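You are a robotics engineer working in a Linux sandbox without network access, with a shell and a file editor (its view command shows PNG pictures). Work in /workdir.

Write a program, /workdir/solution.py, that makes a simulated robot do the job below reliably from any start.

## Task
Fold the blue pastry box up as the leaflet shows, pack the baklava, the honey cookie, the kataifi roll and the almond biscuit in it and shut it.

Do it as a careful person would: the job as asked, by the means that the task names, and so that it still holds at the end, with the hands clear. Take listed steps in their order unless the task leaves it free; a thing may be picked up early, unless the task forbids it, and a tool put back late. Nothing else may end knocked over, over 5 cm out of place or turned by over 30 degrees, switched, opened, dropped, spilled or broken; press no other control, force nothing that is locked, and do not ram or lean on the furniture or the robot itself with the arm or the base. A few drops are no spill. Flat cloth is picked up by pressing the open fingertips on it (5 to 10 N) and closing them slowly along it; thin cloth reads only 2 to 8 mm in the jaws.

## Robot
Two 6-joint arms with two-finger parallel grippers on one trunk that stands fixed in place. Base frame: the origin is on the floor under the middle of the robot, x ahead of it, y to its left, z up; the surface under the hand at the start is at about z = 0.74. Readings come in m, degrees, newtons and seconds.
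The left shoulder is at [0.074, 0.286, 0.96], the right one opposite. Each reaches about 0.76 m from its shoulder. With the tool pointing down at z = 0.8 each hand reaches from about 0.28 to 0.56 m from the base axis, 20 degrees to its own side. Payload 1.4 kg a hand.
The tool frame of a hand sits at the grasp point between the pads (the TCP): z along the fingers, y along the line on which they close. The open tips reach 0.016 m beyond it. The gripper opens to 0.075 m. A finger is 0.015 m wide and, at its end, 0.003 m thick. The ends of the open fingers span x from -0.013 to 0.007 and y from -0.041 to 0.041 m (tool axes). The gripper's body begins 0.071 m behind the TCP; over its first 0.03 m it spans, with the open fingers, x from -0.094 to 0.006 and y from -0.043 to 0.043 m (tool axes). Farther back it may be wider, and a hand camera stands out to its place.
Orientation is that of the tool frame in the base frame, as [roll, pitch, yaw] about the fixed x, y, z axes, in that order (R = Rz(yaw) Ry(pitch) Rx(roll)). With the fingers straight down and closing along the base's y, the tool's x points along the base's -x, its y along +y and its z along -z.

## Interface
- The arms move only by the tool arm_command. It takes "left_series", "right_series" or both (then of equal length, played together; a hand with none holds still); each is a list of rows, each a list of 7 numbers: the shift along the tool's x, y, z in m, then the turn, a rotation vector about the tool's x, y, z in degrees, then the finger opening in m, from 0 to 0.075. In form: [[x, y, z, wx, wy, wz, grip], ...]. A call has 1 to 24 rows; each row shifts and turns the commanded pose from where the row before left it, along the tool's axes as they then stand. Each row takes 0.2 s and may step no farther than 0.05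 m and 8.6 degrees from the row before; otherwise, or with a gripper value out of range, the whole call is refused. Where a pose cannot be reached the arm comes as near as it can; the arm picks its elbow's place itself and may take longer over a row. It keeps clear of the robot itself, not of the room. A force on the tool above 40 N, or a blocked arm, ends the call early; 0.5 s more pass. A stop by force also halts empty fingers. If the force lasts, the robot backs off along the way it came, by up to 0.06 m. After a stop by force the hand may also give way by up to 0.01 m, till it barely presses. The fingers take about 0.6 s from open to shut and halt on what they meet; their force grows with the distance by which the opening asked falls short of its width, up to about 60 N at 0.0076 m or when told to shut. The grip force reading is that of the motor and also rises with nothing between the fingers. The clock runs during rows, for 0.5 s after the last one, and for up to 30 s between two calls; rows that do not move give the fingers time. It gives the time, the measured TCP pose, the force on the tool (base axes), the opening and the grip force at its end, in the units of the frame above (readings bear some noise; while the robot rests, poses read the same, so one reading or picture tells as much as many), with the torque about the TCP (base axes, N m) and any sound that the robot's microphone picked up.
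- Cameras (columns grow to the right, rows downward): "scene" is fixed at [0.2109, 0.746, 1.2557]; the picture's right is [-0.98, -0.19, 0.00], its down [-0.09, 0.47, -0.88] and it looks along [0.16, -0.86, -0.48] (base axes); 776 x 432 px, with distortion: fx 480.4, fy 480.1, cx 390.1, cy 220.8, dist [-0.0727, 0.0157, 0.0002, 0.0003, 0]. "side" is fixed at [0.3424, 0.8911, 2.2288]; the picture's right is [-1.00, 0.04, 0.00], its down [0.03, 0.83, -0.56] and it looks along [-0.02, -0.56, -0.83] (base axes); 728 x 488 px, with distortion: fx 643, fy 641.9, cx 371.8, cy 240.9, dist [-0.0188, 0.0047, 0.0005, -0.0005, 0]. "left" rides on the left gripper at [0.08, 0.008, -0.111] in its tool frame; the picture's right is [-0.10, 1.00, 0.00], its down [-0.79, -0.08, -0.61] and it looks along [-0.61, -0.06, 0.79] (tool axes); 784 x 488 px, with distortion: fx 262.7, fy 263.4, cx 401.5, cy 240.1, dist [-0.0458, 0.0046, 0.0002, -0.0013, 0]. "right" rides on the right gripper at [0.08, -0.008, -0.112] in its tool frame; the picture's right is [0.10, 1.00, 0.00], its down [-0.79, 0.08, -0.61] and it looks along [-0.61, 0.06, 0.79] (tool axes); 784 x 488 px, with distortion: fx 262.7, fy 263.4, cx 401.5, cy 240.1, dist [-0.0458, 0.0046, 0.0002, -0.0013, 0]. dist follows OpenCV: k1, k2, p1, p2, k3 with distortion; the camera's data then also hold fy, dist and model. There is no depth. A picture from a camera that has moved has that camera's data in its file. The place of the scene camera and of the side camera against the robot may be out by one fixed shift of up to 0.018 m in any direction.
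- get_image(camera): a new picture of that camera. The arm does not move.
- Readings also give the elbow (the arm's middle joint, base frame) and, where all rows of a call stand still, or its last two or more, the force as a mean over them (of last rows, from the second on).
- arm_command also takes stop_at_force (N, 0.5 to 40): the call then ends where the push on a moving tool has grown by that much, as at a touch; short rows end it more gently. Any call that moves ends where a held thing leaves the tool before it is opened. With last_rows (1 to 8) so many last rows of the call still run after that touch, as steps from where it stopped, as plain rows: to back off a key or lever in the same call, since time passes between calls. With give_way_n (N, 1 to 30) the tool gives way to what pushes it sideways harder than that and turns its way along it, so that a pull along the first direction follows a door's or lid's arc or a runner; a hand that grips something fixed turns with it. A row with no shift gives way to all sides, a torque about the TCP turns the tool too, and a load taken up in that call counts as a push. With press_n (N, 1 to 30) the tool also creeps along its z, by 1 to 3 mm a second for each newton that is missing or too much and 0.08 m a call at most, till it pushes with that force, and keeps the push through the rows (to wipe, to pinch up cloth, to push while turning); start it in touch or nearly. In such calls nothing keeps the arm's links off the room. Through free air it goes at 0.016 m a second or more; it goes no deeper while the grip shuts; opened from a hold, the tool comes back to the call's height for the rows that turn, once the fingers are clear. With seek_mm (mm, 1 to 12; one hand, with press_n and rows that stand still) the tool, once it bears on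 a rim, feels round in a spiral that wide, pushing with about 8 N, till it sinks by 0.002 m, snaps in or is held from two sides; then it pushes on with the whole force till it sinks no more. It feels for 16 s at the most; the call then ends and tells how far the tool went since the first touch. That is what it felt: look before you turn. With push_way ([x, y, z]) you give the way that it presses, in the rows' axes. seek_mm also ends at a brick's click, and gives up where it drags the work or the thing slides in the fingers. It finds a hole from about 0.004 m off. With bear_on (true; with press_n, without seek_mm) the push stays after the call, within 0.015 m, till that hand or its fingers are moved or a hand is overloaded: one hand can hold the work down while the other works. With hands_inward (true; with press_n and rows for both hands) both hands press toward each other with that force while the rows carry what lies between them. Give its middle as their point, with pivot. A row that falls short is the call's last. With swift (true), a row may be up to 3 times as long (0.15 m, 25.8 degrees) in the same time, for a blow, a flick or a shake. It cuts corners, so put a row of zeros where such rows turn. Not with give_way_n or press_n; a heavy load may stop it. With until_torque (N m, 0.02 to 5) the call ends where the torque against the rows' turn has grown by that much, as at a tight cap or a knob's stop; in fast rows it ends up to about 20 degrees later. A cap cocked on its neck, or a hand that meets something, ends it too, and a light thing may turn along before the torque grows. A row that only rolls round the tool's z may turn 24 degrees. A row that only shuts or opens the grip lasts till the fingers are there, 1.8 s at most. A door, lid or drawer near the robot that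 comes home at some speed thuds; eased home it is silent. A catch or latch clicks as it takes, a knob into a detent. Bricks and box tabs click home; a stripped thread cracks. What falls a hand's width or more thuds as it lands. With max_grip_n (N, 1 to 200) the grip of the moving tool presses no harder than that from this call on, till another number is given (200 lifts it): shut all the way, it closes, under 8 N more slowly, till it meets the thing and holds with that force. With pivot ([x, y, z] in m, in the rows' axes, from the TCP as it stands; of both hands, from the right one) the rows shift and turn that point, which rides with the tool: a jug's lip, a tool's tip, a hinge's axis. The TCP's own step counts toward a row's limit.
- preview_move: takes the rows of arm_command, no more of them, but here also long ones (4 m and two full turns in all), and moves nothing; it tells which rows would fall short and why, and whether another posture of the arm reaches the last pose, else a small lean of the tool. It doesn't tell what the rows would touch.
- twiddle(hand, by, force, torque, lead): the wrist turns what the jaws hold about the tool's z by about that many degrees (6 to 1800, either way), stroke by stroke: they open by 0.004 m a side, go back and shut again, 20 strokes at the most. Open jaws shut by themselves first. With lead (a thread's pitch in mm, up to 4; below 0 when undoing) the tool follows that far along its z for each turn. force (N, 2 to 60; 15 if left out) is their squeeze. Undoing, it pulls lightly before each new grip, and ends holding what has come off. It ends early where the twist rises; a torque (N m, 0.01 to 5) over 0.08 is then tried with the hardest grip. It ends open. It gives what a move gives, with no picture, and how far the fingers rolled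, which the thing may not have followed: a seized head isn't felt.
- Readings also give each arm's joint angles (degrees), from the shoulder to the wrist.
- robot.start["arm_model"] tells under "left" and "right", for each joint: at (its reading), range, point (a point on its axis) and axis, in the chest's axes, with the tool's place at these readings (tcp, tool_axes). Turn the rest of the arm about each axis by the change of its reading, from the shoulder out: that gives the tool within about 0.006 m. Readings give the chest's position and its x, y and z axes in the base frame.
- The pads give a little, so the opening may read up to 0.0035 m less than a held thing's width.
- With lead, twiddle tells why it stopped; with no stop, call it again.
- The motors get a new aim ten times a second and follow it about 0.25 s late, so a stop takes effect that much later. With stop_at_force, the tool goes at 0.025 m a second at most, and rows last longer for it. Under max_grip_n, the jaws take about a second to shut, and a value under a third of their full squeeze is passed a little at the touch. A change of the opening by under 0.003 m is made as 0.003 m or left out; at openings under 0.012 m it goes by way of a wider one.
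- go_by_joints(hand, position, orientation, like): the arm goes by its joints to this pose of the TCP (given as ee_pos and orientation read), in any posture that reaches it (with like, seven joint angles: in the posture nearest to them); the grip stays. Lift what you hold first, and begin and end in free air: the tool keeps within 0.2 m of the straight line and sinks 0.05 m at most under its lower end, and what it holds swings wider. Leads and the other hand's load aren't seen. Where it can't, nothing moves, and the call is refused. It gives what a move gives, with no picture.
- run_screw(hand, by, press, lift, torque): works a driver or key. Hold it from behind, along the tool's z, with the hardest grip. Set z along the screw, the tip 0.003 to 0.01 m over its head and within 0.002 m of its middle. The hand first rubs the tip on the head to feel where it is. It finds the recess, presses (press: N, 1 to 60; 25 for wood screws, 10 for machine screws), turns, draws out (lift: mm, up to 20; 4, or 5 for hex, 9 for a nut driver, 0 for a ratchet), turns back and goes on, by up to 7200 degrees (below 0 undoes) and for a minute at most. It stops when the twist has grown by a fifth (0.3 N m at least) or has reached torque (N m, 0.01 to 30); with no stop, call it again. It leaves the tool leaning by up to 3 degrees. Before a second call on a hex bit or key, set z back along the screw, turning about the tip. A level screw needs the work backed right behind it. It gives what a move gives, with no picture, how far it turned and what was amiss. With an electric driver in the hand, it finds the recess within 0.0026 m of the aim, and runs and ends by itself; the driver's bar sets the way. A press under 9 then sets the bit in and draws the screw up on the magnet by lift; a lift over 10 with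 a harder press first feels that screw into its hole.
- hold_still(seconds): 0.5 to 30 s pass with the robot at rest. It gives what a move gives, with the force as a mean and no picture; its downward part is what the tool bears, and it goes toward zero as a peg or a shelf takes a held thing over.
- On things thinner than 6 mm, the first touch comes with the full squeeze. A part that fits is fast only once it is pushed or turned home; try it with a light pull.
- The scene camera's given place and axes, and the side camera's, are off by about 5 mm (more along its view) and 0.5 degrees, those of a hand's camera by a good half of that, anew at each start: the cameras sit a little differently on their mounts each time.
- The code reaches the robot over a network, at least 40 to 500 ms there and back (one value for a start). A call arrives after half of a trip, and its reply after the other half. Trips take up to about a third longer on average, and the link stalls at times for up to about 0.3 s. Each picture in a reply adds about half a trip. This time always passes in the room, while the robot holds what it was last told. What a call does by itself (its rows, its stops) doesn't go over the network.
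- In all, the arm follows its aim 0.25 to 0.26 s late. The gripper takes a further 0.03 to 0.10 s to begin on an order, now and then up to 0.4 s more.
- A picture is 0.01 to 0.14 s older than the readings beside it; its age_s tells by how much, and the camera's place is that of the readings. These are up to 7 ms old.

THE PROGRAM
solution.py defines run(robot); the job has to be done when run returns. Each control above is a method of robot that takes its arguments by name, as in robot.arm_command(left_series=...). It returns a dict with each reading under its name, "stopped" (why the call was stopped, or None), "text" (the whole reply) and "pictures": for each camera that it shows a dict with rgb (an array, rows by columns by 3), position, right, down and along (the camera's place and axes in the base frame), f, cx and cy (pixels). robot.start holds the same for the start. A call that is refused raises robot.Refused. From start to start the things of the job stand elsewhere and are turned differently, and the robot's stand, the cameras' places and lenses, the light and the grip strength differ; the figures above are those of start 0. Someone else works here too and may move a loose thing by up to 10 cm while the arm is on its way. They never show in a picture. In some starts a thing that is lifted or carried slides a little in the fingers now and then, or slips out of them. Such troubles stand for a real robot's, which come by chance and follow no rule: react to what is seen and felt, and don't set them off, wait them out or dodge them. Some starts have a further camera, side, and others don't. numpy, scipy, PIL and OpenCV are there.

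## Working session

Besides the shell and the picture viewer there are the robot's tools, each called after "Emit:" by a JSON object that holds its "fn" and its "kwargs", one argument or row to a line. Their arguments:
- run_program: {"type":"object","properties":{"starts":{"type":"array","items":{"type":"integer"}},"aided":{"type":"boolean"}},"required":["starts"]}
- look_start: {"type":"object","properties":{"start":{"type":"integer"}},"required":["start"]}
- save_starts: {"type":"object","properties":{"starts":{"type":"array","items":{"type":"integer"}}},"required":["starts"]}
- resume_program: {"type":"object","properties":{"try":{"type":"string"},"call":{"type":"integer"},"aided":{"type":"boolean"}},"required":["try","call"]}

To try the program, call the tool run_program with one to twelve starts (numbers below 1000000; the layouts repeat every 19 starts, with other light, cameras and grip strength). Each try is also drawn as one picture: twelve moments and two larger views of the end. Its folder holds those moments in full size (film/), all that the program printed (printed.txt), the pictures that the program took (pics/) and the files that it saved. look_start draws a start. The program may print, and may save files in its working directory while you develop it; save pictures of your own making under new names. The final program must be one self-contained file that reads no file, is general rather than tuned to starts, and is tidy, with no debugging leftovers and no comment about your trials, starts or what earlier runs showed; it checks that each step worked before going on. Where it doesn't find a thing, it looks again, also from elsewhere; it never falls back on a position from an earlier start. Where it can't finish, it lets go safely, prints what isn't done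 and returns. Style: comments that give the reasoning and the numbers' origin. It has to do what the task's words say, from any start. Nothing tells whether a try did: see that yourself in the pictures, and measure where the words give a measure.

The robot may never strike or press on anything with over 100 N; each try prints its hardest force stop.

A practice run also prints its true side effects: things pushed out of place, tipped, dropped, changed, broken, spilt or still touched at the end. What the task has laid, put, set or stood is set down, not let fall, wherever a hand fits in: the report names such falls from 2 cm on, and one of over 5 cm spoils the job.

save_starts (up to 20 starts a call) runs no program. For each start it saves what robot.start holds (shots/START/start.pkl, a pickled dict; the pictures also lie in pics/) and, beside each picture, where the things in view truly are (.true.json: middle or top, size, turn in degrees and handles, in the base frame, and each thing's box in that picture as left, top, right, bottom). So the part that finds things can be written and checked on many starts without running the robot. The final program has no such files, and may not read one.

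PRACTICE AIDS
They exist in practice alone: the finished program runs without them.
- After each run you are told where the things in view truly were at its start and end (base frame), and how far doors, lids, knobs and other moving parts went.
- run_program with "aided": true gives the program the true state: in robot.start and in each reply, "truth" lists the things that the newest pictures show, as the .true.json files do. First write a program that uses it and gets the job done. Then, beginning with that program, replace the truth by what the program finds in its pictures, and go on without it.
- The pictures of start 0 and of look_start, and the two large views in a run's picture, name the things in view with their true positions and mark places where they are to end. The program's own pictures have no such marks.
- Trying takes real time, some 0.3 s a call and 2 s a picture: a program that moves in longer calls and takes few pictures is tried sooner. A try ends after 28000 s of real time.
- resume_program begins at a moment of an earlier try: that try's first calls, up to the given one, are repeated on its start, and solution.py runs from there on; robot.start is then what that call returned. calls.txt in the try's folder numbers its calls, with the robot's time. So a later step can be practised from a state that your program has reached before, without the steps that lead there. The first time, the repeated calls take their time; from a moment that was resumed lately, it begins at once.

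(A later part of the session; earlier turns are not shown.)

```bash
cd /workdir/dev; ls -la; cat kin.py core0.py core1.py
```

```text
total 64664
drwxr-xr-x 2 agent agent     4096 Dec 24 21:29 .
drwxr-xr-x 9 agent agent     4096 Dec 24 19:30 ..
-rw-r--r-- 1 agent agent     2108 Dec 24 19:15 base0.py
-rw-r--r-- 1 agent agent     3004 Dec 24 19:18 base1.py
-rw-r--r-- 1 agent agent    72867 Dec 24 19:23 cal.pkl
-rw-r--r-- 1 agent agent     1625 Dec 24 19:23 cal0.py
-rw-r--r-- 1 agent agent     2886 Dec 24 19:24 cal1.py
-rw-r--r-- 1 agent agent     1451 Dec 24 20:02 carve.py
-rw-r--r-- 1 agent agent     1071 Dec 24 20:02 carve2.py
-rw-r--r-- 1 agent agent     6366 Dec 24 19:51 core0.py
-rw-r--r-- 1 agent agent     5165 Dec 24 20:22 core1.py
-rw-r--r-- 1 agent agent     2515 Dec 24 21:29 core2.py
-rw-r--r-- 1 agent agent     2038 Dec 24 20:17 dry.py
-rw-r--r-- 1 agent agent     2765 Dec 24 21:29 dry2.py
-rw-r--r-- 1 agent agent      785 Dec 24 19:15 e1.py
-rw-r--r-- 1 agent agent     1365 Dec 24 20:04 e10.py
-rw-r--r-- 1 agent agent      426 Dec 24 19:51 e11.py
-rw-r--r-- 1 agent agent      788 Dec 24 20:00 e12.py
-rw-r--r-- 1 agent agent      973 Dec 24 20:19 e13.py
-rw-r--r-- 1 agent agent     1438 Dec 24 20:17 e14.py
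-rw-r--r-- 1 agent agent     1482 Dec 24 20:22 e15.py
-rw-r--r-- 1 agent agent     1521 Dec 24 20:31 e16.py
-rw-r--r-- 1 agent agent     1324 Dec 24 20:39 e17.py
-rw-r--r-- 1 agent agent     2383 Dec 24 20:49 e18.py
-rw-r--r-- 1 agent agent     1915 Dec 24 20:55 e19.py
-rw-r--r-- 1 agent agent      936 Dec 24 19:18 e2.py
-rw-r--r-- 1 agent agent     2474 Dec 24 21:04 e20.py
-rw-r--r-- 1 agent agent     1043 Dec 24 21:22 e21.py
-rw-r--r-- 1 agent agent      120 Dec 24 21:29 e22.py
-rw-r--r-- 1 agent agent     1498 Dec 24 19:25 e3.py
-rw-r--r-- 1 agent agent     1099 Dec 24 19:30 e4.py
-rw-r--r-- 1 agent agent      783 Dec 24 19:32 e5.py
-rw-r--r-- 1 agent agent     1231 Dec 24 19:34 e6.py
-rw-r--r-- 1 agent agent     1522 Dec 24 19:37 e7.py
-rw-r--r-- 1 agent agent     1300 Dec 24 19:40 e8.py
-rw-r--r-- 1 agent agent     1449 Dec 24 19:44 e9.py
-rw-r--r-- 1 agent agent     4116 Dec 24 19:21 fit0.py
-rw-r--r-- 1 agent agent     2996 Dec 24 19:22 fit1.py
-rw-r--r-- 1 agent agent     1349 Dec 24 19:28 fr1.py
-rw-r--r-- 1 agent agent     6132 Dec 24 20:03 geo.py
-rw-r--r-- 1 agent agent      624 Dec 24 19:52 k0.py
-rw-r--r-- 1 agent agent     1770 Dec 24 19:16 kin.py
-rw-r--r-- 1 agent agent      545 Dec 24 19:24 lag0.py
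-rw-r--r-- 1 agent agent 65894528 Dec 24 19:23 mean.npy
-rwxr-xr-x 1 agent agent      163 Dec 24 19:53 mk.sh
-rwxr-xr-x 1 agent agent      219 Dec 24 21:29 mk2.sh
-rw-r--r-- 1 agent agent      731 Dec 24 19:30 mkcal.py
-rw-r--r-- 1 agent agent      677 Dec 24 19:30 par18.pkl
-rw-r--r-- 1 agent agent      674 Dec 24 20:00 pics.py
-rw-r--r-- 1 agent agent     3335 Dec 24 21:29 prim.py
-rw-r--r-- 1 agent agent     1184 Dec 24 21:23 pv.py
-rw-r--r-- 1 agent agent      920 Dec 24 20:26 reach.py
-rw-r--r-- 1 agent agent     1479 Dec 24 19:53 run18.py
-rw-r--r-- 1 agent agent      241 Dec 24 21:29 run2.py
-rw-r--r-- 1 agent agent      536 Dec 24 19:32 sheet.py
-rw-r--r-- 1 agent agent      677 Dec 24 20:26 top.py
-rw-r--r-- 1 agent agent     1189 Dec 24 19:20 vis0.py
-rw-r--r-- 1 agent agent      607 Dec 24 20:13 zoom.py
import numpy as np, cv2, pickle, time
from scipy.spatial.transform import Rotation as Rot
np.set_printoptions(precision=4,suppress=True,linewidth=200)
def rodr(w):
    return cv2.Rodrigues(np.asarray(w,float))[0]
def rvec(R):
    return Rot.from_matrix(R).as_rotvec()
def rot(axis,deg):
    a={'x':[1,0,0],'y':[0,1,0],'z':[0,0,1]}[axis] if isinstance(axis,str) else axis
    return rodr(np.radians(deg)*np.array(a,float)/np.linalg.norm(a))
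DOWN=np.diag([-1.,1,-1])
J6=[0,1,3,4,5,6]
class Kin:
    def __init__(s,start,h):
        m=start['arm_model'][h]; c=np.array(start['chest position'])
        s.q0=np.radians(np.array(m['at'])[J6]); s.lim=np.radians(np.array(m['range'])[J6])
        s.pt=np.array(m['point'])[J6]+c; s.ax=np.array(m['axis'])[J6]; s.ax/=np.linalg.norm(s.ax,axis=1)[:,None]
        s.p0=np.array(m['tcp'])+c; u,_,v=np.linalg.svd(np.array(m['tool_axes']).T); s.R0=u@v
    def fk(s,q,full=False):
        R=np.eye(3); t=np.zeros(3); P=[];A=[]
        for i in range(6):
            P.append(R@s.pt[i]+t);A.append(R@s.ax[i])
            Ri=rodr(s.ax[i]*(q[i]-s.q0[i]))
            t=t+R@(s.pt[i]-Ri@s.pt[i]); R=R@Ri
        p=R@s.p0+t
        if full: return p,R@s.R0,np.array(P),np.array(A)
        return p,R@s.R0
    def jac(s,q):
        p,R,P,A=s.fk(q,True)
        return p,R,np.vstack([np.cross(A,p-P).T,A.T])
    def ik(s,p,R,q,it=30):
        q=np.array(q,float)
        for _ in range(it):
            pc,Rc,J=s.jac(q); e=np.r_[p-pc,0.2*rvec(R@Rc.T)]; J[3:]*=0.2
            if np.linalg.norm(e)<2e-5: break
            dq=np.linalg.solve(J.T@J+1e-5*np.eye(6),J.T@e)
            q=q+dq*min(1,0.4/max(1e-9,abs(dq).max()))
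        return q,np.linalg.norm(e)
    def margin(s,q):
        return np.degrees(np.minimum(q-s.lim[:,0],s.lim[:,1]-q))
from kin import *
HANDS=('left','right')
def tool(yaw=0,pitch=0,roll=0):
    return rot('z',yaw)@rot('y',-pitch)@rot('x',roll)@DOWN
PRIOR=np.array([0.03,0.04,0.04,0.06,0.05,0.04]+[0.012]*6+[0.003]*3+[0.005]*3+[0.001,0.001,0.001,0.004,0.004,0.004]+[0.002]*6)
FLEX=np.array([0,0.002,0.0015,0.012,0.013,0.01])
PLAY=np.array([0.003,0.0005,0.0005,0.001,0.001,0.001])
LAG=np.radians([0.22,0.7,0.45,0.45,0.38,0.36])
MOUNT={'left':(np.array([0.08,0.0076,-0.111]),np.array([[-0.0976,0.9952,0],[-0.7868,-0.0772,-0.6123],[-0.6093,-0.0598,0.7906]]).T),
       'right':(np.array([0.08,-0.0076,-0.1119]),np.array([[0.0976,0.9952,0],[-0.7871,0.0772,-0.612],[-0.6091,0.0597,0.7908]]).T)}
class Arm:
    def __init__(s,start,h):
        s.h=h; s.kin=Kin(start,h); s.par=np.zeros(len(PRIOR)); s.dir=np.zeros(6)
    def weight(s,q):
        p,R,P,A=s.kin.fk(q,True)
        coms=np.array([(P[1]+P[2])/2,(P[2]+P[3])/2,(P[3]+P[4])/2,P[5],p+R@[-0.04,0,-0.1]]); m=np.array([1.24,0.85,0.46,0.35,0.55])*9.81
        tau=np.zeros(6)
        for j in range(1,6):
            r=m[j-1:]@(coms[j-1:]-P[j]); tau[j]=A[j,1]*r[0]-A[j,0]*r[1]
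        return tau
    def true_fk(s,q,d=None):
        d=s.dir if d is None else d; x=s.par
        p,R=s.kin.fk(q+x[:6]+(FLEX+x[18:24])*s.weight(q)-(PLAY+x[24:30])*d)
        B=rodr(x[9:12]); o=s.kin.pt[0]
        return o+x[6:9]+B@(p-o),B@R
    def camera(s,p,R):
        t,M=MOUNT[s.h]
        return p+R@(t+s.par[12:15]),R@rodr(s.par[15:18])@M
    def true_ik(s,p,R,q,d=None):
        for _ in range(30):
            pc,Rc=s.true_fk(q,d); J=s.kin.jac(q)[2]; e=np.r_[p-pc,0.2*rvec(R@Rc.T)]; J[3:]*=0.2
            if np.linalg.norm(e)<5e-5: break
            dq=np.linalg.solve(J.T@J+1e-5*np.eye(6),J.T@e)
            q=q+dq*min(1,0.4/max(1e-9,abs(dq).max()))
        return q,np.linalg.norm(e)
TIP=np.array([-0.002,0,0.016])
class Rig:
    def __init__(s,robot):
        s.r=robot; s.last=robot.start; s.log=[]; s.f=open('log.txt','w'); s.truth={}; s.n=0
        st=robot.start if 'arm_model' in robot.start else pickle.load(open('/workdir/shots/0/start.pkl','rb'))
        s.arm={h:Arm(st,h) for h in HANDS}
        for h,a in s.arm.items():
            a.cmd=s.meas(h); a.q=s.q(h); a.qd=a.q.copy(); a.grip=min(0.075,max(0,s.last[h+'_gripper_width'])); a.lead=np.zeros(6)
    def calibrated(s,par):
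        for h,a in s.arm.items():
            a.par=par[h]; a.aim=a.true_fk(a.q)
    def say(s,*a): print(*a,file=s.f,flush=True)
    def meas(s,h):
        return np.array(s.last[h+'_ee_pos']),Rot.from_euler('xyz',s.last[h+'_orientation'],degrees=True).as_matrix()
    def q(s,h):
        q=np.radians(np.array(s.last[h+'_joint angles'])[J6]); p,R,J=s.arm[h].kin.jac(q)
        return q+np.linalg.solve(J[:3].T@J[:3]/1e-4**2+np.eye(6)/6e-4**2,J[:3].T@(np.array(s.last[h+'_ee_pos'])-p)/1e-4**2)
    def pose(s,h): return s.arm[h].true_fk(s.arm[h].q)
    def line(s,h,p,R=None,g=None,at=TIP,step=0.03,turn=6,n=None,start=None):
        a=s.arm[h]; p0,R0,g0=start or (*a.aim,a.grip); R=R0 if R is None else R; g=g0 if g is None else g
        at=np.array(at); a0=p0+R0@at; p=np.array(p,float); rv=rvec(R@R0.T)
        n=n or max(1,int(np.ceil(max(np.linalg.norm(p-a0)/step,np.linalg.norm(p-R@at-p0)/step,np.degrees(np.linalg.norm(rv))/turn))))
        out=[]
        for t in np.arange(1,n+1)/n:
            Rt=rodr(rv*t)@R0; out.append((a0+(p-a0)*t-Rt@at,Rt,g0+(g-g0)*t))
        return out
    def play(s,paths,comp=1.0,tag='',**kw):
        n=max(len(p) for p in paths.values()); rows={}
        for h,path in paths.items():
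            a=s.arm[h]; rows[h]=[]; qd=a.qd; qs=[]
            for p,R,g in path:
                qd,e=a.true_ik(p,R,qd)
                if e>1e-3 or a.kin.margin(qd).min()<1.2:
                    s.say('UNREACHABLE',tag,h,p,np.degrees(qd),e); raise RuntimeError('unreachable '+tag)
                qs.append(qd)
            for (p,R,g),qd in zip(path,qs):
                a.lead=np.clip(a.lead+8*(qd-a.qd),-LAG,LAG); a.qd=qd
                pc,Rc=a.kin.fk(qd+a.lead*comp); p0,R0=a.cmd
                rows[h].append([*map(float,R0.T@(pc-p0)),*map(float,np.degrees(rvec(R0.T@Rc))),float(np.clip(g,0,0.075))]); a.cmd=(pc,Rc)
            a.aim=path[-1][:2]; a.grip=path[-1][2]
            rows[h]+=[[0]*6+[rows[h][-1][6]]]*(n-len(path))
        for i in range(0,n,24):
            s.got(s.r.arm_command(**{h+'_series':r[i:i+24] for h,r in rows.items()},**kw))
            if s.last['stopped'] or 'out of reach' in s.last['text']:
                s.say('STOP',s.last['stopped'],[l for l in s.last['text'].split('\n') if 'reach' in l]); break
        for h in paths: s.show(h,tag)
    def got(s,r):
        s.last=r; s.n+=1
        s.log.append(('move','',{k:v for k,v in r.items() if k not in('pictures',)},{h:(a.cmd,a.qd,a.lead) for h,a in s.arm.items()}))
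        for h,a in s.arm.items():
            q=s.q(h); a.dir=np.clip(a.dir+(q-a.q)/0.004,-1,1); a.q=q
    def go(s,h,p,R=None,g=None,at=TIP,step=0.03,turn=6,n=None,tag='',**kw):
        s.play({h:s.line(h,p,R,g,at,step,turn,n)},tag=tag,**kw)
    def show(s,h,tag=''):
        p,R=s.pose(h); pc,Rc=s.arm[h].aim; b,Rb=getattr(s,'box',(np.zeros(3),np.eye(3)))
        snd=[l for l in s.last['text'].split('\n') if 'sound' in l or 'heard' in l or 'click' in l]
        s.say(s.n,tag,h[0],'tip',np.round(Rb.T@(p+R@TIP-b)*1e3,1),'err',np.round(Rb.T@(p+R@TIP-pc-Rc@TIP)*1e3,1),'F',np.round(Rb.T@s.last[h+'_contact_force']).astype(int),'w',s.last[h+'_gripper_width'],s.angles(),*snd)
    def angles(s,r=None):
        r=r or s.last; out=''
        for t in r.get('truth') or []:
            s.truth[t['name']]=t
            if 'now' in t and abs(t['now'])>0.5 and 'blue' in t['name']: out+=' %s=%.0f'%(''.join(w[0] for w in t['name'].split()[3:]),t['now'])
            if t['name']=='blue pastry box': out+=' box(%.3f %.3f %.3f y%.0f t%.0f)'%(*t['centre'],t['yaw'],t['tilt'])
        return out
    def snap(s,*cams,tag=''):
        for c in cams:
            r=s.r.get_image(camera=c); s.n+=1
            s.log.append((tag,c,r,s.last,{h:(s.pose(h),a.camera(*s.pose(h)),a.q,a.dir) for h,a in s.arm.items()}))
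            s.say(s.n,'snap',c,tag,s.angles(r))
        return r
    def save(s): pickle.dump(s.log,open('log.pkl','wb'))
    def B(s,u,v,z): return s.box[0]+s.box[1]@np.array([u,v,z])
    def T(s,yaw=0,pitch=0,roll=0): return s.box[1]@rot('z',90)@tool(yaw,pitch,roll)
from core0 import *
STIFF=np.array([80,80,80,10,10,10.])
def tip_point(R):
    """lowest point of the finger's end (rounded corners) in the tool's x-z plane"""
    dn=R.T@[0,0,-1.]; e=np.array([dn[0],0,dn[2]]); e/=np.linalg.norm(e)
    return np.array([0.0015+np.clip(e[0]*0.02,-0.003,0.003),0,0.014])+0.002*e
class Stop(RuntimeError): pass
class W:
    """waypoint: finger point p, orientation R, opening g, finger sg (-1,0,1), force F exerted there"""
    def __init__(s,p,R,g,sg=0,F=(0,0,0),off=None):
        s.p=np.array(p,float); s.R=R; s.g=g; s.sg=sg; s.F=np.array(F,float); s.off=None if off is None else np.array(off,float)
    def at(s): return (tip_point(s.R) if s.off is None else s.off)+[0,s.sg*s.g/2,0]
    def tcp(s): return s.p-s.R@s.at()
    def but(s,**k):
        return W(**{**dict(p=s.p,R=s.R,g=s.g,sg=s.sg,F=s.F,off=s.off),**{a:b for a,b in k.items() if b is not None}})
    def seen_as(s,o):
        w=s.but(sg=o.sg); w.off=o.off; w.p=s.tcp()+s.R@w.at(); return w
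def between(a,b,step=0.03,turn=6,n=None,df=4):
    a=a.seen_as(b); rv=rvec(b.R@a.R.T)
    n=n or max(1,int(np.ceil(max(np.linalg.norm(b.p-a.p)/step,np.linalg.norm(b.tcp()-a.tcp())/step,np.degrees(np.linalg.norm(rv))/turn,np.linalg.norm(b.F-a.F)/df)-1e-6)))
    return [b.but(p=a.p+(b.p-a.p)*t,R=rodr(rv*t)@a.R,g=a.g+(b.g-a.g)*t,F=a.F+(b.F-a.F)*t) for t in np.arange(1,n+1)/n]
class Rig1(Rig):
    def calibrated(s,par):
        for h,a in s.arm.items():
            a.par=par[h]; a.w=W(*a.true_fk(a.q),a.grip,off=(0,0,0))
    def path(s,h,ws,**k):
        out=[]; w=s.arm[h].w
        for x in ws: out+=between(w,x,**k); w=x
        return out
    def play(s,paths,comp=1.0,tag='',**kw):
        n=max(len(p) for p in paths.values()); rows={}; qs={}
        for h,path in paths.items():
            a=s.arm[h]; qd=a.qd; qs[h]=[]
            for w in path:
                qd,e=a.true_ik(w.tcp(),w.R,qd)
                if e>1e-3 or a.kin.margin(qd).min()<1.2:
                    s.say('UNREACHABLE',tag,h,w.p,np.degrees(qd),e); raise RuntimeError('unreachable '+tag)
                qs[h].append(qd)
        cmds={}
        for h,path in paths.items():
            a=s.arm[h]; cmds[h]=[(*a.cmd,a.w.g)]
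            for w,qd in zip(path,qs[h]):
                a.lead=np.clip(a.lead+8*(qd-a.qd),-LAG,LAG); a.qd=qd
                J=a.kin.jac(qd)[2]; tau=J.T@np.r_[w.F,np.cross(w.R@w.at(),w.F)]
                cmds[h].append((*a.kin.fk(qd+a.lead*comp+tau*(1/STIFF+FLEX)),w.g))
            a.w=path[-1]; a.cmd=cmds[h][-1][:2]; cmds[h]+=[cmds[h][-1]]*(n-len(path)); rows[h]=[]
        for i in range(n):
            st={h:(c[i][1].T@(c[i+1][0]-c[i][0]),rvec(c[i][1].T@c[i+1][1])) for h,c in cmds.items()}
            m=int(max(max(np.linalg.norm(dp)/0.049,np.linalg.norm(rv)/np.radians(8.5)) for dp,rv in st.values()))+1
            for h,(dp,rv) in st.items():
                g0,g1=cmds[h][i][2],cmds[h][i+1][2]
                rows[h]+=[[*map(float,rodr(-rv*j/m)@dp/m),*map(float,np.degrees(rv/m)),float(np.clip(g0+(g1-g0)*(j+1)/m,0,0.075))] for j in range(m)]
        n=len(rows[h])
        for i in range(0,n,24):
            s.got(s.r.arm_command(**{h+'_series':r[i:i+24] for h,r in rows.items()},**kw))
            if s.last['stopped'] or 'out of reach' in s.last['text']:
                s.say('STOP',s.last['stopped'],[l for l in s.last['text'].split('\n') if 'reach' in l])
                if not s.last['stopped']: raise RuntimeError('stopped '+tag)
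                for h in paths:
                    a=s.arm[h]; a.cmd=s.meas(h); a.qd=a.q.copy(); a.lead*=0; a.w=W(*a.true_fk(a.q),min(0.075,max(0,s.last[h+'_gripper_width'])),off=(0,0,0))
                raise Stop(tag)
        for h in paths: s.show(h,tag)
    def go(s,h,p=None,R=None,g=None,sg=None,F=None,off=None,tag='',step=0.03,turn=6,n=None,**kw):
        w=s.arm[h].w; w=w.seen_as(W(w.p,w.R,w.g,w.sg if sg is None else sg,off=off))
        s.play({h:s.path(h,[w.but(p=p,R=R,g=g,F=None if F is None else s.box[1]@np.array(F,float))],step=step,turn=turn,n=n)},tag=tag,**kw)
    def run(s,h,ws,tag='',step=0.03,turn=6,**kw): s.play({h:s.path(h,ws,step=step,turn=turn)},tag=tag,**kw)
    def show(s,h,tag=''):
        p,R=s.pose(h); w=s.arm[h].w; b,Rb=s.box; x=p+R@w.at()
        snd=[l for l in s.last['text'].split('\n') if 'sound' in l or 'heard' in l or 'click' in l]
        s.say(s.n,tag,h[0],np.round(Rb.T@(x-b)*1e3).astype(int),'e',np.round(Rb.T@(x-w.p)*1e3).astype(int),'F',np.round(Rb.T@s.last[h+'_contact_force']).astype(int),'w%.0f'%(s.last[h+'_gripper_width']*1e3),s.angles(),*snd)
    def W(s,uvz,ypr,g,sg=0,F=(0,0,0),off=None): return W(s.B(*uvz),s.T(*ypr),g,sg,s.box[1]@np.array(F,float),off)
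    def angles(s,r=None):
        r=r or s.last; out=''
        for t in r.get('truth') or []:
            s.truth[t['name']]=t
            if 'now' in t and abs(t['now'])>1.5 and 'blue' in t['name']: out+=' %s=%.0f'%(''.join(w[0] for w in t['name'].split()[3:]),t['now'])
            if t['name']=='blue pastry box':
                k=(*t['centre'],t['yaw'],t['tilt'])
                if k!=getattr(s,'lastbox',0): out+=' box(%.3f %.3f %.3f y%.0f t%.0f)'%k
                s.lastbox=k
        return out
```

```bash
cd /workdir/dev; cat core2.py run2.py prim.py e22.py mk2.sh dry2.py geo.py
```

```text
from core1 import *
import os,glob
SIDE={1:'right',-1:'left'}
MIR=np.diag([-1.,1,1]); FLIP=np.diag([1.,-1,1])
def T0(yaw=0,pitch=0,roll=0): return rot('z',90)@tool(yaw,pitch,roll)
def cs(a): return np.cos(np.radians(a)),np.sin(np.radians(a))
def steps(a,b,d): return np.linspace(a,b,int(abs(b-a)/d+0.999)+1)[1:]
class Rig2(Rig1):
    ang={}
    def way(s,side,uvz,ypr,g=0,sg=0,F=(0,0,0),off=None,n=1,ang=None):
        R=T0(*ypr) if len(np.shape(ypr))==1 else ypr; p=np.array(uvz,float); F=np.array(F,float)
        if side<0: R=MIR@R@FLIP; p=MIR@p; F=MIR@F; sg=-sg
        w=W(s.B(*p),s.box[1]@R,g,sg,s.box[1]@F,off); w.n=n; w.ang=ang; return w
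    def path(s,h,ws,step=0.045,turn=8):
        out=[]; w=s.arm[h].w
        for x in ws:
            seg=between(w,x,step,turn)
            if len(seg)<getattr(x,'n',1): seg=between(w,x,n=x.n)
            seg[-1].ang=getattr(x,'ang',None); out+=seg; w=x
        return out
    def move(s,*a,tag='',**kw):
        s.play({SIDE[k]:s.path(SIDE[k],ws) for k,ws in zip(a[::2],a[1::2])},tag=tag,**kw)
    def wait(s,t): s.got(s.r.hold_still(seconds=t))
    def here(s,side,d=(0,0,0),F=(0,0,0),g=None,n=1):
        w=s.arm[SIDE[side]].w; m=MIR if side<0 else np.eye(3)
        w=w.but(p=w.p+s.box[1]@m@np.array(d,float),F=s.box[1]@m@np.array(F,float),g=g); w.n=n; return w
    def keep(s,name):
        s.say('KEEP',name,s.n)
        pickle.dump(({k:v for k,v in s.__dict__.items() if k not in('r','f','log','last','arm')},{h:{k:v for k,v in a.__dict__.items() if k not in('kin','w')}|{'w':a.w.__dict__} for h,a in s.arm.items()}),open('ck_%s.pkl'%name,'wb'))
    def restore(s,run,name):
        D,A=pickle.load(open(glob.glob('/workdir/runs/%s*'%run)[0]+'/ck_%s.pkl'%name,'rb')); s.__dict__.update(D)
        for h,a in A.items():
            w=W.__new__(W); w.__dict__.update(a.pop('w')); s.arm[h].__dict__.update(a); s.arm[h].w=w
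def where(d,cam='side'):
    r=d.snap(cam); t=[t for t in r['truth'] if t['name']=='blue pastry box'][0]; a=np.radians(t['yaw']); num=den=0
    for x in r['truth']:
        if 'axis' in x and x['name'].endswith(('outer wall','front wall','back wall')) and 'blue' in x['name']:
            k=x['name'][16:]; r0=np.array({'left outer wall':(-0.1005,0),'right outer wall':(0.1005,0),'front wall':(0,-0.0535),'back wall':(0,0.0535)}[k])
            r0=rot('z',t['yaw'])[:2,:2]@r0; e=np.array(x['pivot'][:2])-t['centre'][:2]-r0; num+=r0[0]*e[1]-r0[1]*e[0]; den+=r0@r0
    d.box=(np.r_[t['centre'][:2],0.74],rot('z',np.degrees(a+num/(den+0.01))))
def run(robot):
    d=Rig2(robot); d.calibrated(pickle.load(open('/workdir/dev/par18.pkl','rb')))
    d.box=(np.array([0.408,-0.043,0.74]),rot('z',-97)); d.ang={}
    try: body(d)
    except RuntimeError as e: print(e)
    finally: d.save()
def hold(d,k,u,v,N=13,ypr=(90,40,0),g=0,top=0.03):
    H=lambda z,F=0,n=1: d.way(k,(u,v,z),ypr,g,0,(0,0,-F),n=n)
    return [H(top),H(0.010),H(0.002,n=2),H(0.002,N)]
def unhold(d,k,up=0.03): return [d.here(k),d.here(k,(0,0,up))]
class Flap:
    """a flap seen along its hinge: o the hinge point, out the flat flap's direction, yaw the hand's, sg the outer finger"""
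    def __init__(s,d,k,o,out,length,g=0.04):
        s.d,s.k,s.o,s.out,s.L,s.g=d,k,np.array([*o,0.0008]),np.array([*out,0.]),length,g
        s.yaw,s.sg=(0,-1) if out[0] else (90,1)
    def at(s,a,r,roll,pitch=5,fr=0,fn=0,g=None,n=1,dz=0,ang=None):
        c,sn=cs(a); e=s.out*c+[0,0,sn]
        return s.d.way(s.k,s.o+r*e+[0,0,dz],(s.yaw,pitch,-s.sg*roll),s.g if g is None else g,s.sg,-fr*e-[0,0,fn],n=n,ang=ang)
    def plant(s,pitch=5):
        P=lambda z,fn=0,n=1: s.at(0,s.L+0.003,5,pitch,0,fn,n=n,dz=z-0.0008)
        return [P(0.025),P(0.007),P(0,n=2),P(0,4)]
    def pick(s,pitch=5,push=6,bite=5):
        r=s.L-0.002; P=lambda a,fr,fn=0,n=1: s.at(a,r,5,pitch,fr,fn,n=n,dz=-0.0008)
        return [P(0,push,3,4),P(0,bite,1.5),P(0,bite),P(6,bite),P(16,bite),P(26,bite),P(34,bite),P(38,1)]
    def under(s,pitch=5,roll=30,top=50):
        L=s.L
        return [s.at(36,L+0.008,8,pitch),s.at(20,L+0.013,20,pitch),s.at(3,L+0.01,roll,pitch),s.at(2,L+0.002,roll,pitch),s.at(3,L-0.005,roll,pitch)]+[s.at(a,L-0.009,roll,pitch,1) for a in steps(-2,top,11)]
def ear_way(d,k,sv,th,ph,pitch,g,a=0.030,b=0.022,sg=-1,F=(0,0,0),n=1):
    c,s=cs(th); nn=np.array([0,sv*c,s]); m=np.array([0,-sv*s,c]); c,s=cs(ph); e=np.array([c,0,0])+s*m; o=np.array([s,0,0])-c*m
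    c,s=cs(th-sv*pitch); z=-e*c-nn*s; R=np.array([np.cross(-o,z),-o,z]).T
    pre=('r' if k>0 else 'l')+('be' if sv>0 else 'fe')
    return d.way(k,np.array([0.0983,sv*0.0535,0.0008])+b*nn+a*e+0.0008*o*(-sg),R,g,sg,F,off=(-0.002,0,0.007),n=n,ang={'bw' if sv>0 else 'fw':th,pre:ph})
def back_wall_1(d):
    f=Flap(d,1,(0.0983,0.073),(1,0),0.049)
    d.move(-1,[d.way(-1,(0.12,0.0,0.12),(90,40,0))]+hold(d,-1,0.05,0.02),1,[d.way(1,(0.16,0.073,0.1),(0,5,5),0.04,-1)]+f.plant(),tag='plant')
    d.move(1,f.pick(),tag='pick')
    d.move(1,f.under(top=58),tag='under')
    d.move(1,[ear_way(d,1,1,0,60,5,0.04),ear_way(d,1,1,0,60,5,0.0,n=4),ear_way(d,1,1,0,60,5,0.0,n=3)],tag='pinch',max_grip_n=15)
    d.move(1,[ear_way(d,1,1,th,60,5+th*0.33,0) for th in steps(0,88,8)],tag='raise'); d.snap('scene'); d.wait(2)
    d.move(1,[ear_way(d,1,1,th,50,5+th*0.33,0) for th in steps(88,50,12)],tag='ease')
    d.move(1,[ear_way(d,1,1,50,45,21,0.03,sg=0,n=3),ear_way(d,1,1,50,45,21,0.03,a=0.07,b=0.04,sg=0)],tag='open'); d.ang.update(bw=48,rbe=30)
def back_wall_2(d):
    def P(th,u=0.086,r=0.041,gap=0.006,F=0):
        c,s=cs(th); m=np.array([0,-s,c]); roll=np.interp(th,[100,160],[52,35])
        return d.way(1,np.array([u,0.0535,0.0008])+r*np.array([0,c,s])-np.interp(th,[130,170],[gap,0.001])*m,(0,0,roll),0,0,F*m,off=(0.0015,0,0.013),ang={'bw':max(th,48)})
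    d.move(-1,unhold(d,-1)+hold(d,-1,0.178,0,15,g=0.07),1,[d.way(1,(0.19,0.06,0.09),(0,5,45)),P(32,0.17,0.06),P(32,0.12),P(35)],tag='enter')
    d.move(1,[P(th,F=th/60) for th in steps(35,172,9)],tag='over'); d.snap('scene'); d.wait(6)
    d.move(1,[P(th) for th in steps(172,80,14)],tag='back'); d.ang.update(bw=100,rbe=10)
    d.move(1,[P(75,0.17,0.06)],tag='out')
def body(d):
    back_wall_1(d); d.snap('scene'); d.keep('b1')
    back_wall_2(d); d.snap('scene','side'); d.keep('b2')
#!/bin/bash
cd /workdir/dev; cat kin.py core0.py core1.py core2.py run2.py prim.py "$@" | grep -v -E '^from (kin|core0|core1|core2|vis0|vis1|model|rig|geo) import' > ../solution.py; python3 -m py_compile ../solution.py
"""dry run of ../solution.py on a robot that follows its commands exactly"""
import sys,os,json,importlib.util
from geo import *
class Fake:
    def __init__(s,n):
        s.start=pickle.load(open('/workdir/shots/%d/start.pkl'%n,'rb')); s.start['truth']=json.load(open('/workdir/shots/%d/pics/000_side.true.json'%n))['things']; s.st=dict(s.start)
    def arm_command(s,**k): return s.st|{'text':'','stopped':None}
    def get_image(s,camera): return s.st|{'pictures':{}}
    def hold_still(s,seconds): TT[0]+=seconds; return s.st
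TT=[0]
spec=importlib.util.spec_from_file_location('sol','/workdir/solution.py'); m=importlib.util.module_from_spec(spec); spec.loader.exec_module(m)
os.makedirs('/tmp/dry',exist_ok=True); os.chdir('/tmp/dry')
if hasattr(m,'where'): m.where=lambda d,*a:None
orig=m.Rig1.play; I=np.eye(3); Z=np.zeros(3)
SLAB=[(Cvx(cbox((-0.1,-0.45,0.7),(0.152,0.45,0.85)),'slab',0.02),Z,I)]
SHOW=sys.argv[1].split(',') if len(sys.argv)>1 else []; IM=[]
def play(s,paths,tag='',**k):
    w={h:s.arm[h].w for h in HANDS}; n=max(map(len,paths.values())); q={h:s.arm[h].qd for h in HANDS}; TT[0]+=n*0.2+0.7
    res={}; ang=dict(s.ang)
    def note(key,v,lim):
        if v[0]<lim: res[key]=min(res.get(key,(9,)),(*v,i))
    for i in range(n):
        for h in paths:
            w[h]=paths[h][min(i,len(paths[h])-1)]; ang.update(getattr(w[h],'ang',None) or {}); q[h]=s.arm[h].true_ik(w[h].tcp(),w[h].R,q[h])[0]
        if i%2 and i<n-1: continue
        G={h:handw(w[h])+armgeo(s.arm[h],q[h]) for h in HANDS}; note('hands',dist(*G.values()),0.03); BG=boxgeo(ang,s.box)
        for h in HANDS:
            lo=low(G[h]); note('low'+h[0],(lo[0]-0.74,lo[1]),0.012)
            if h in paths: note('slab'+h[0],dist([g for g in G[h] if g[0].name not in('cam','upper','stalk')],SLAB),0.028); note('slabcam'+h[0],dist([g for g in G[h] if g[0].name=='cam'],SLAB),0.006); note('marg'+h[0],(s.arm[h].kin.margin(q[h]).min()/1e3,),0.006)
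            for b in BG: note(h[0]+':'+b[0].name,dist([g for g in G[h] if not g[0].name.endswith('_0')],[b]),0.002)
    if tag in SHOW: IM.append(np.hstack([render([((255,160,90),BG),((90,200,90),G['left']),((120,120,230),G['right'])],s.box[1]@e,s.B(0,0,0.07),(420,340),0.5) for e in((0.3,-1,0.5),(1,0,0.05),(0,-0.01,1))]))
    try: orig(s,paths,tag=tag,**k)
    finally:
        if any(np.linalg.norm(a.w.F)>2 for a in s.arm.values()): note('cmd',dist(*[hand(*a.cmd,a.w.g) for a in s.arm.values()]),0.03)
        if res: print(tag,'(%d):'%n,*['%s %.0f %s;'%(k,v[0]*1e3,' '.join(str(x) for x in v[1:] if x!=k.split(':')[-1]).replace('finger','f')) for k,v in res.items()])
m.Rig1.play=play
m.run(Fake(18)); os.system('grep UNREACH log.txt'); print('dry run over, %.0f s'%TT[0])
if IM: cv2.imwrite('/workdir/v/a.png',np.vstack(IM))
from core1 import *
from scipy.spatial import ConvexHull
class Cvx:
    def __init__(s,V,name,d=0.004):
        V=np.array(V,float); h=ConvexHull(V); s.V=V; s.name=name; s.tri=h.simplices; s.eq=h.equations
        E=np.unique(np.round(h.equations,6),axis=0); s.N=E[:,:3]; s.D=E[:,3]; P=[V]
        for t in h.simplices:
            for i in range(3):
                a,b=V[t[i]],V[t[(i+1)%3]]; n=int(np.linalg.norm(b-a)/d)
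                if n>1: P.append(a+(b-a)*(np.arange(1,n)/n)[:,None])
        P=np.vstack(P); s.P=P[np.unique(np.round(P/d*2),axis=0,return_index=True)[1]]; s.c=V.mean(0); s.r=np.linalg.norm(V-s.c,axis=1).max()
    def sd(s,P): return (P@s.N.T+s.D).max(1)
def cbox(a,b): return [[x,y,z] for x in(a[0],b[0]) for y in (a[1],b[1]) for z in (a[2],b[2])]
def ccyl(a,b,r,n=10):
    a=np.array(a,float);b=np.array(b,float);d=(b-a)/np.linalg.norm(b-a);u=np.cross(d,[0.3,0.9,0.1]);u/=np.linalg.norm(u);v=np.cross(d,u)
    return [c+r*(np.cos(t)*u+np.sin(t)*v) for c in(a,b) for t in np.arange(n)*2*np.pi/n]
SEC=[(0.016,-0.003,0.006,0.0028),(0.0,-0.018,0.007,0.005),(-0.02,-0.037,0.008,0.009),(-0.04,-0.06,0.008,0.018),(-0.053,-0.093,0.008,0.024),(-0.068,-0.093,0.008,0.024)]
FING={sg:[Cvx([[x,sg*y,z] for z,x0,x1,t in SEC[i:i+2] for x in(x0,x1) for y in(0,t)],'finger%d_%d'%(sg,i),0.002 if i<2 else 0.004) for i in range(5)] for sg in(-1,1)}
BODY=[Cvx(cbox((-0.093,-0.046,-0.089),(0.008,0.046,-0.062)),'body',0.006),Cvx(ccyl((-0.044,0,-0.089),(-0.044,0,-0.215),0.031),'motor',0.01),Cvx(cbox((-0.096,-0.015,-0.11),(-0.07,0.015,-0.089)),'lump',0.008),
      Cvx(cbox((-0.015,-0.012,-0.13),(0.08,0.012,-0.119)),'stalk',0.008),Cvx(cbox((0.07,-0.022,-0.14),(0.107,0.022,-0.103)),'cam',0.006)]
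def hand(p,R,g):
    return [(c,p+R@[0,sg*g/2,0],R) for sg in(-1,1) for c in FING[sg]]+[(c,p,R) for c in BODY]
def handw(w): return hand(w.tcp(),w.R,w.g)
def armgeo(a,q):
    p,R,P,A=a.kin.fk(q,True); pt,Rt=a.true_fk(q); P=P+(pt-p); I=np.eye(3); z=np.zeros(3)
    w=pt+Rt@[-0.044,0,-0.19]
    return [(Cvx(ccyl(P[1],P[2],0.04,6),'upper',0.02),z,I),(Cvx(ccyl(P[2],P[3],0.04,6),'fore',0.02),z,I),(Cvx(ccyl(P[3],P[4],0.036,6),'l4',0.02),z,I),(Cvx(ccyl(P[4],w,0.036,6),'l5',0.02),z,I)]
def dist(A,B):
    best=(0.05,'','')
    for a,pa,Ra in A:
        for b,pb,Rb in B:
            if np.linalg.norm(pa+Ra@a.c-pb-Rb@b.c)-a.r-b.r>best[0]: continue
            d=min(b.sd((pa+a.P@Ra.T-pb)@Rb).min(),a.sd((pb+b.P@Rb.T-pa)@Ra).min())
            if d<best[0]: best=(d,a.name,b.name)
    return best
def low(A,skip='finger'): return min(((p+c.V@R.T)[:,2].min(),c.name) for c,p,R in A if not (skip and c.name.startswith(skip)))
# panels: name -> parent, hinge point, axis, polygon (flat coordinates)
def mk_panels():
    P={'floor':(None,(0,0),(1,0),[(-.1005,-.0535),(.1005,-.0535),(.1005,.0535),(-.1005,.0535)]),
       'fw':('floor',(0,-.0535),(-1,0),[(-.0983,-.0535),(.0983,-.0535),(.0983,-.1031),(-.0983,-.1031)]),
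       'bw':('floor',(0,.0535),(1,0),[(-.0983,.0535),(.0983,.0535),(.0983,.1034),(-.0983,.1034)]),
       'l':('bw',(0,.1034),(1,0),[(-.0925,.1034),(.0925,.1034),(.0925,.2079),(-.0925,.2079)]),
       'tf':('l',(0,.2079),(1,0),[(s*u,v) for s in(1,-1) for u,v in[(.088,.2079),(.0876,.2348),(.082,.2458),(.0709,.2522)]])}
    for n,s in(('r',1),('l',-1)):
        m=lambda L:[(s*u,v) for u,v in L]; ax=(0,-s)
        P[n+'ow']=('floor',(s*.1005,0),ax,m([(.1005,-.054),(.1508,-.054),(.1508,.054),(.1005,.054)]))
        P[n+'wt']=(n+'ow',(s*.1508,0),ax,m([(.1508,-.052),(.1556,-.052),(.1556,.052),(.1508,.052)]))
        P[n+'iw']=(n+'wt',(s*.1556,0),ax,m([(.1556,-.0513),(.2041,-.048),(.2041,.048),(.1556,.0513)]))
        ear=[(.0983,.0555),(.1473,.058),(.1473,.086),(.1223,.1002),(.0983,.1016)]
        P[n+'fe']=('fw',(s*.0983,0),ax,m([(u,-v) for u,v in ear])); P[n+'be']=('bw',(s*.0983,0),ax,m(ear))
        P[n+'lw']=('l',(s*.0925,0),ax,m([(.0925,.1055),(.1008,.1073),(.1115,.1148),(.1212,.1268),(.1339,.1509),(.1337,.1888),(.0925,.2034)]))
    return P
PAN=mk_panels(); PC={k:Cvx([[u,v,z] for u,v in x[3] for z in(-0.0008,0.0008)],k) for k,x in PAN.items()}
def panel_frames(ang,box):
    F={}
    for k,(par,o,ax,_) in PAN.items():
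        if par is None: F[k]=(box[0]+[0,0,0.0008],box[1]); continue
        p,R=F[par]; o=np.r_[o,0]; Rl=rodr(np.radians(ang.get(k,0))*np.r_[ax,0.]); F[k]=(p+R@(o-Rl@o),R@Rl)
    return F
def boxgeo(ang,box,only=None): return [(PC[k],p,R) for k,(p,R) in panel_frames(ang,box).items() if only is None or k in only]
def render(items,eye,at,size=(500,420),span=0.5):
    eye=np.array(eye,float); z=-eye/np.linalg.norm(eye); x=np.cross(z,[1e-3,0,1]); x/=np.linalg.norm(x); y=np.cross(z,x); C=np.array([x,y,z]); sc=size[0]/span
    im=np.full((size[1],size[0],3),255,np.uint8); Z=np.full((size[1],size[0]),9.); XX,YY=np.meshgrid(np.arange(size[0]),np.arange(size[1]))
    for col,A in items:
        for c,p,R in A:
            V=(p+c.V@R.T-at)@C.T*sc+[size[0]/2,size[1]/2,0]
            for t,e in zip(c.tri,c.eq):
                n=C@R@e[:3]
                if n[2]>-1e-3: continue
                m=np.zeros(im.shape[:2],np.uint8); cv2.fillConvexPoly(m,np.round(V[t,:2]).astype(np.int32),1); j,i=np.nonzero(m)
                d=np.clip(V[t[0],2]-((i-V[t[0],0])*n[0]+(j-V[t[0],1])*n[1])/n[2],V[t,2].min(),V[t,2].max())/sc; k=d<Z[j,i]
                Z[j[k],i[k]]=d[k]; im[j[k],i[k]]=np.array(col)*(0.45+0.55*abs(n@[0.35,0.55,0.76]))
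    return im
if __name__=='__main__':
    box=(np.array([0.408,-0.043,0.74]),rot('z',-97)); B=lambda *x:box[0]+box[1]@x; T=lambda *x:box[1]@rot('z',90)@tool(*x)
    for ul,pl,ur,pr in((-0.025,40,0.028,30),(-0.05,40,0.028,30),(-0.04,42,0.028,40),(-0.06,40,0.028,30)):
        L=handw(W(B(ul,0.02,0.005),T(-90,pl),0.055)); 
        print(ul,pl,ur,pr,[dist(L,handw(W(B(ur,v,z),T(90,pr,r),0.075,1))) for v,z,r in((-0.108,0.003,-4),(-0.05,0.04,0),(-0.016,0.004,0))],low(L))
    Rr=handw(W(B(0.028,-0.108,0.003),T(90,30,-4),0.075,1))
    it=[((255,160,90),boxgeo({'fw':30,'riw':50,'l':30,'rlw':60,'lfe':60},box)),((90,200,90),L),((120,120,230),Rr)]
    cv2.imwrite('../v/a.png',np.hstack([render(it,e,B(0,0,0.05)) for e in((-1,0.3,0.6),(0,-1,0.4),(0,0,1))]))
```

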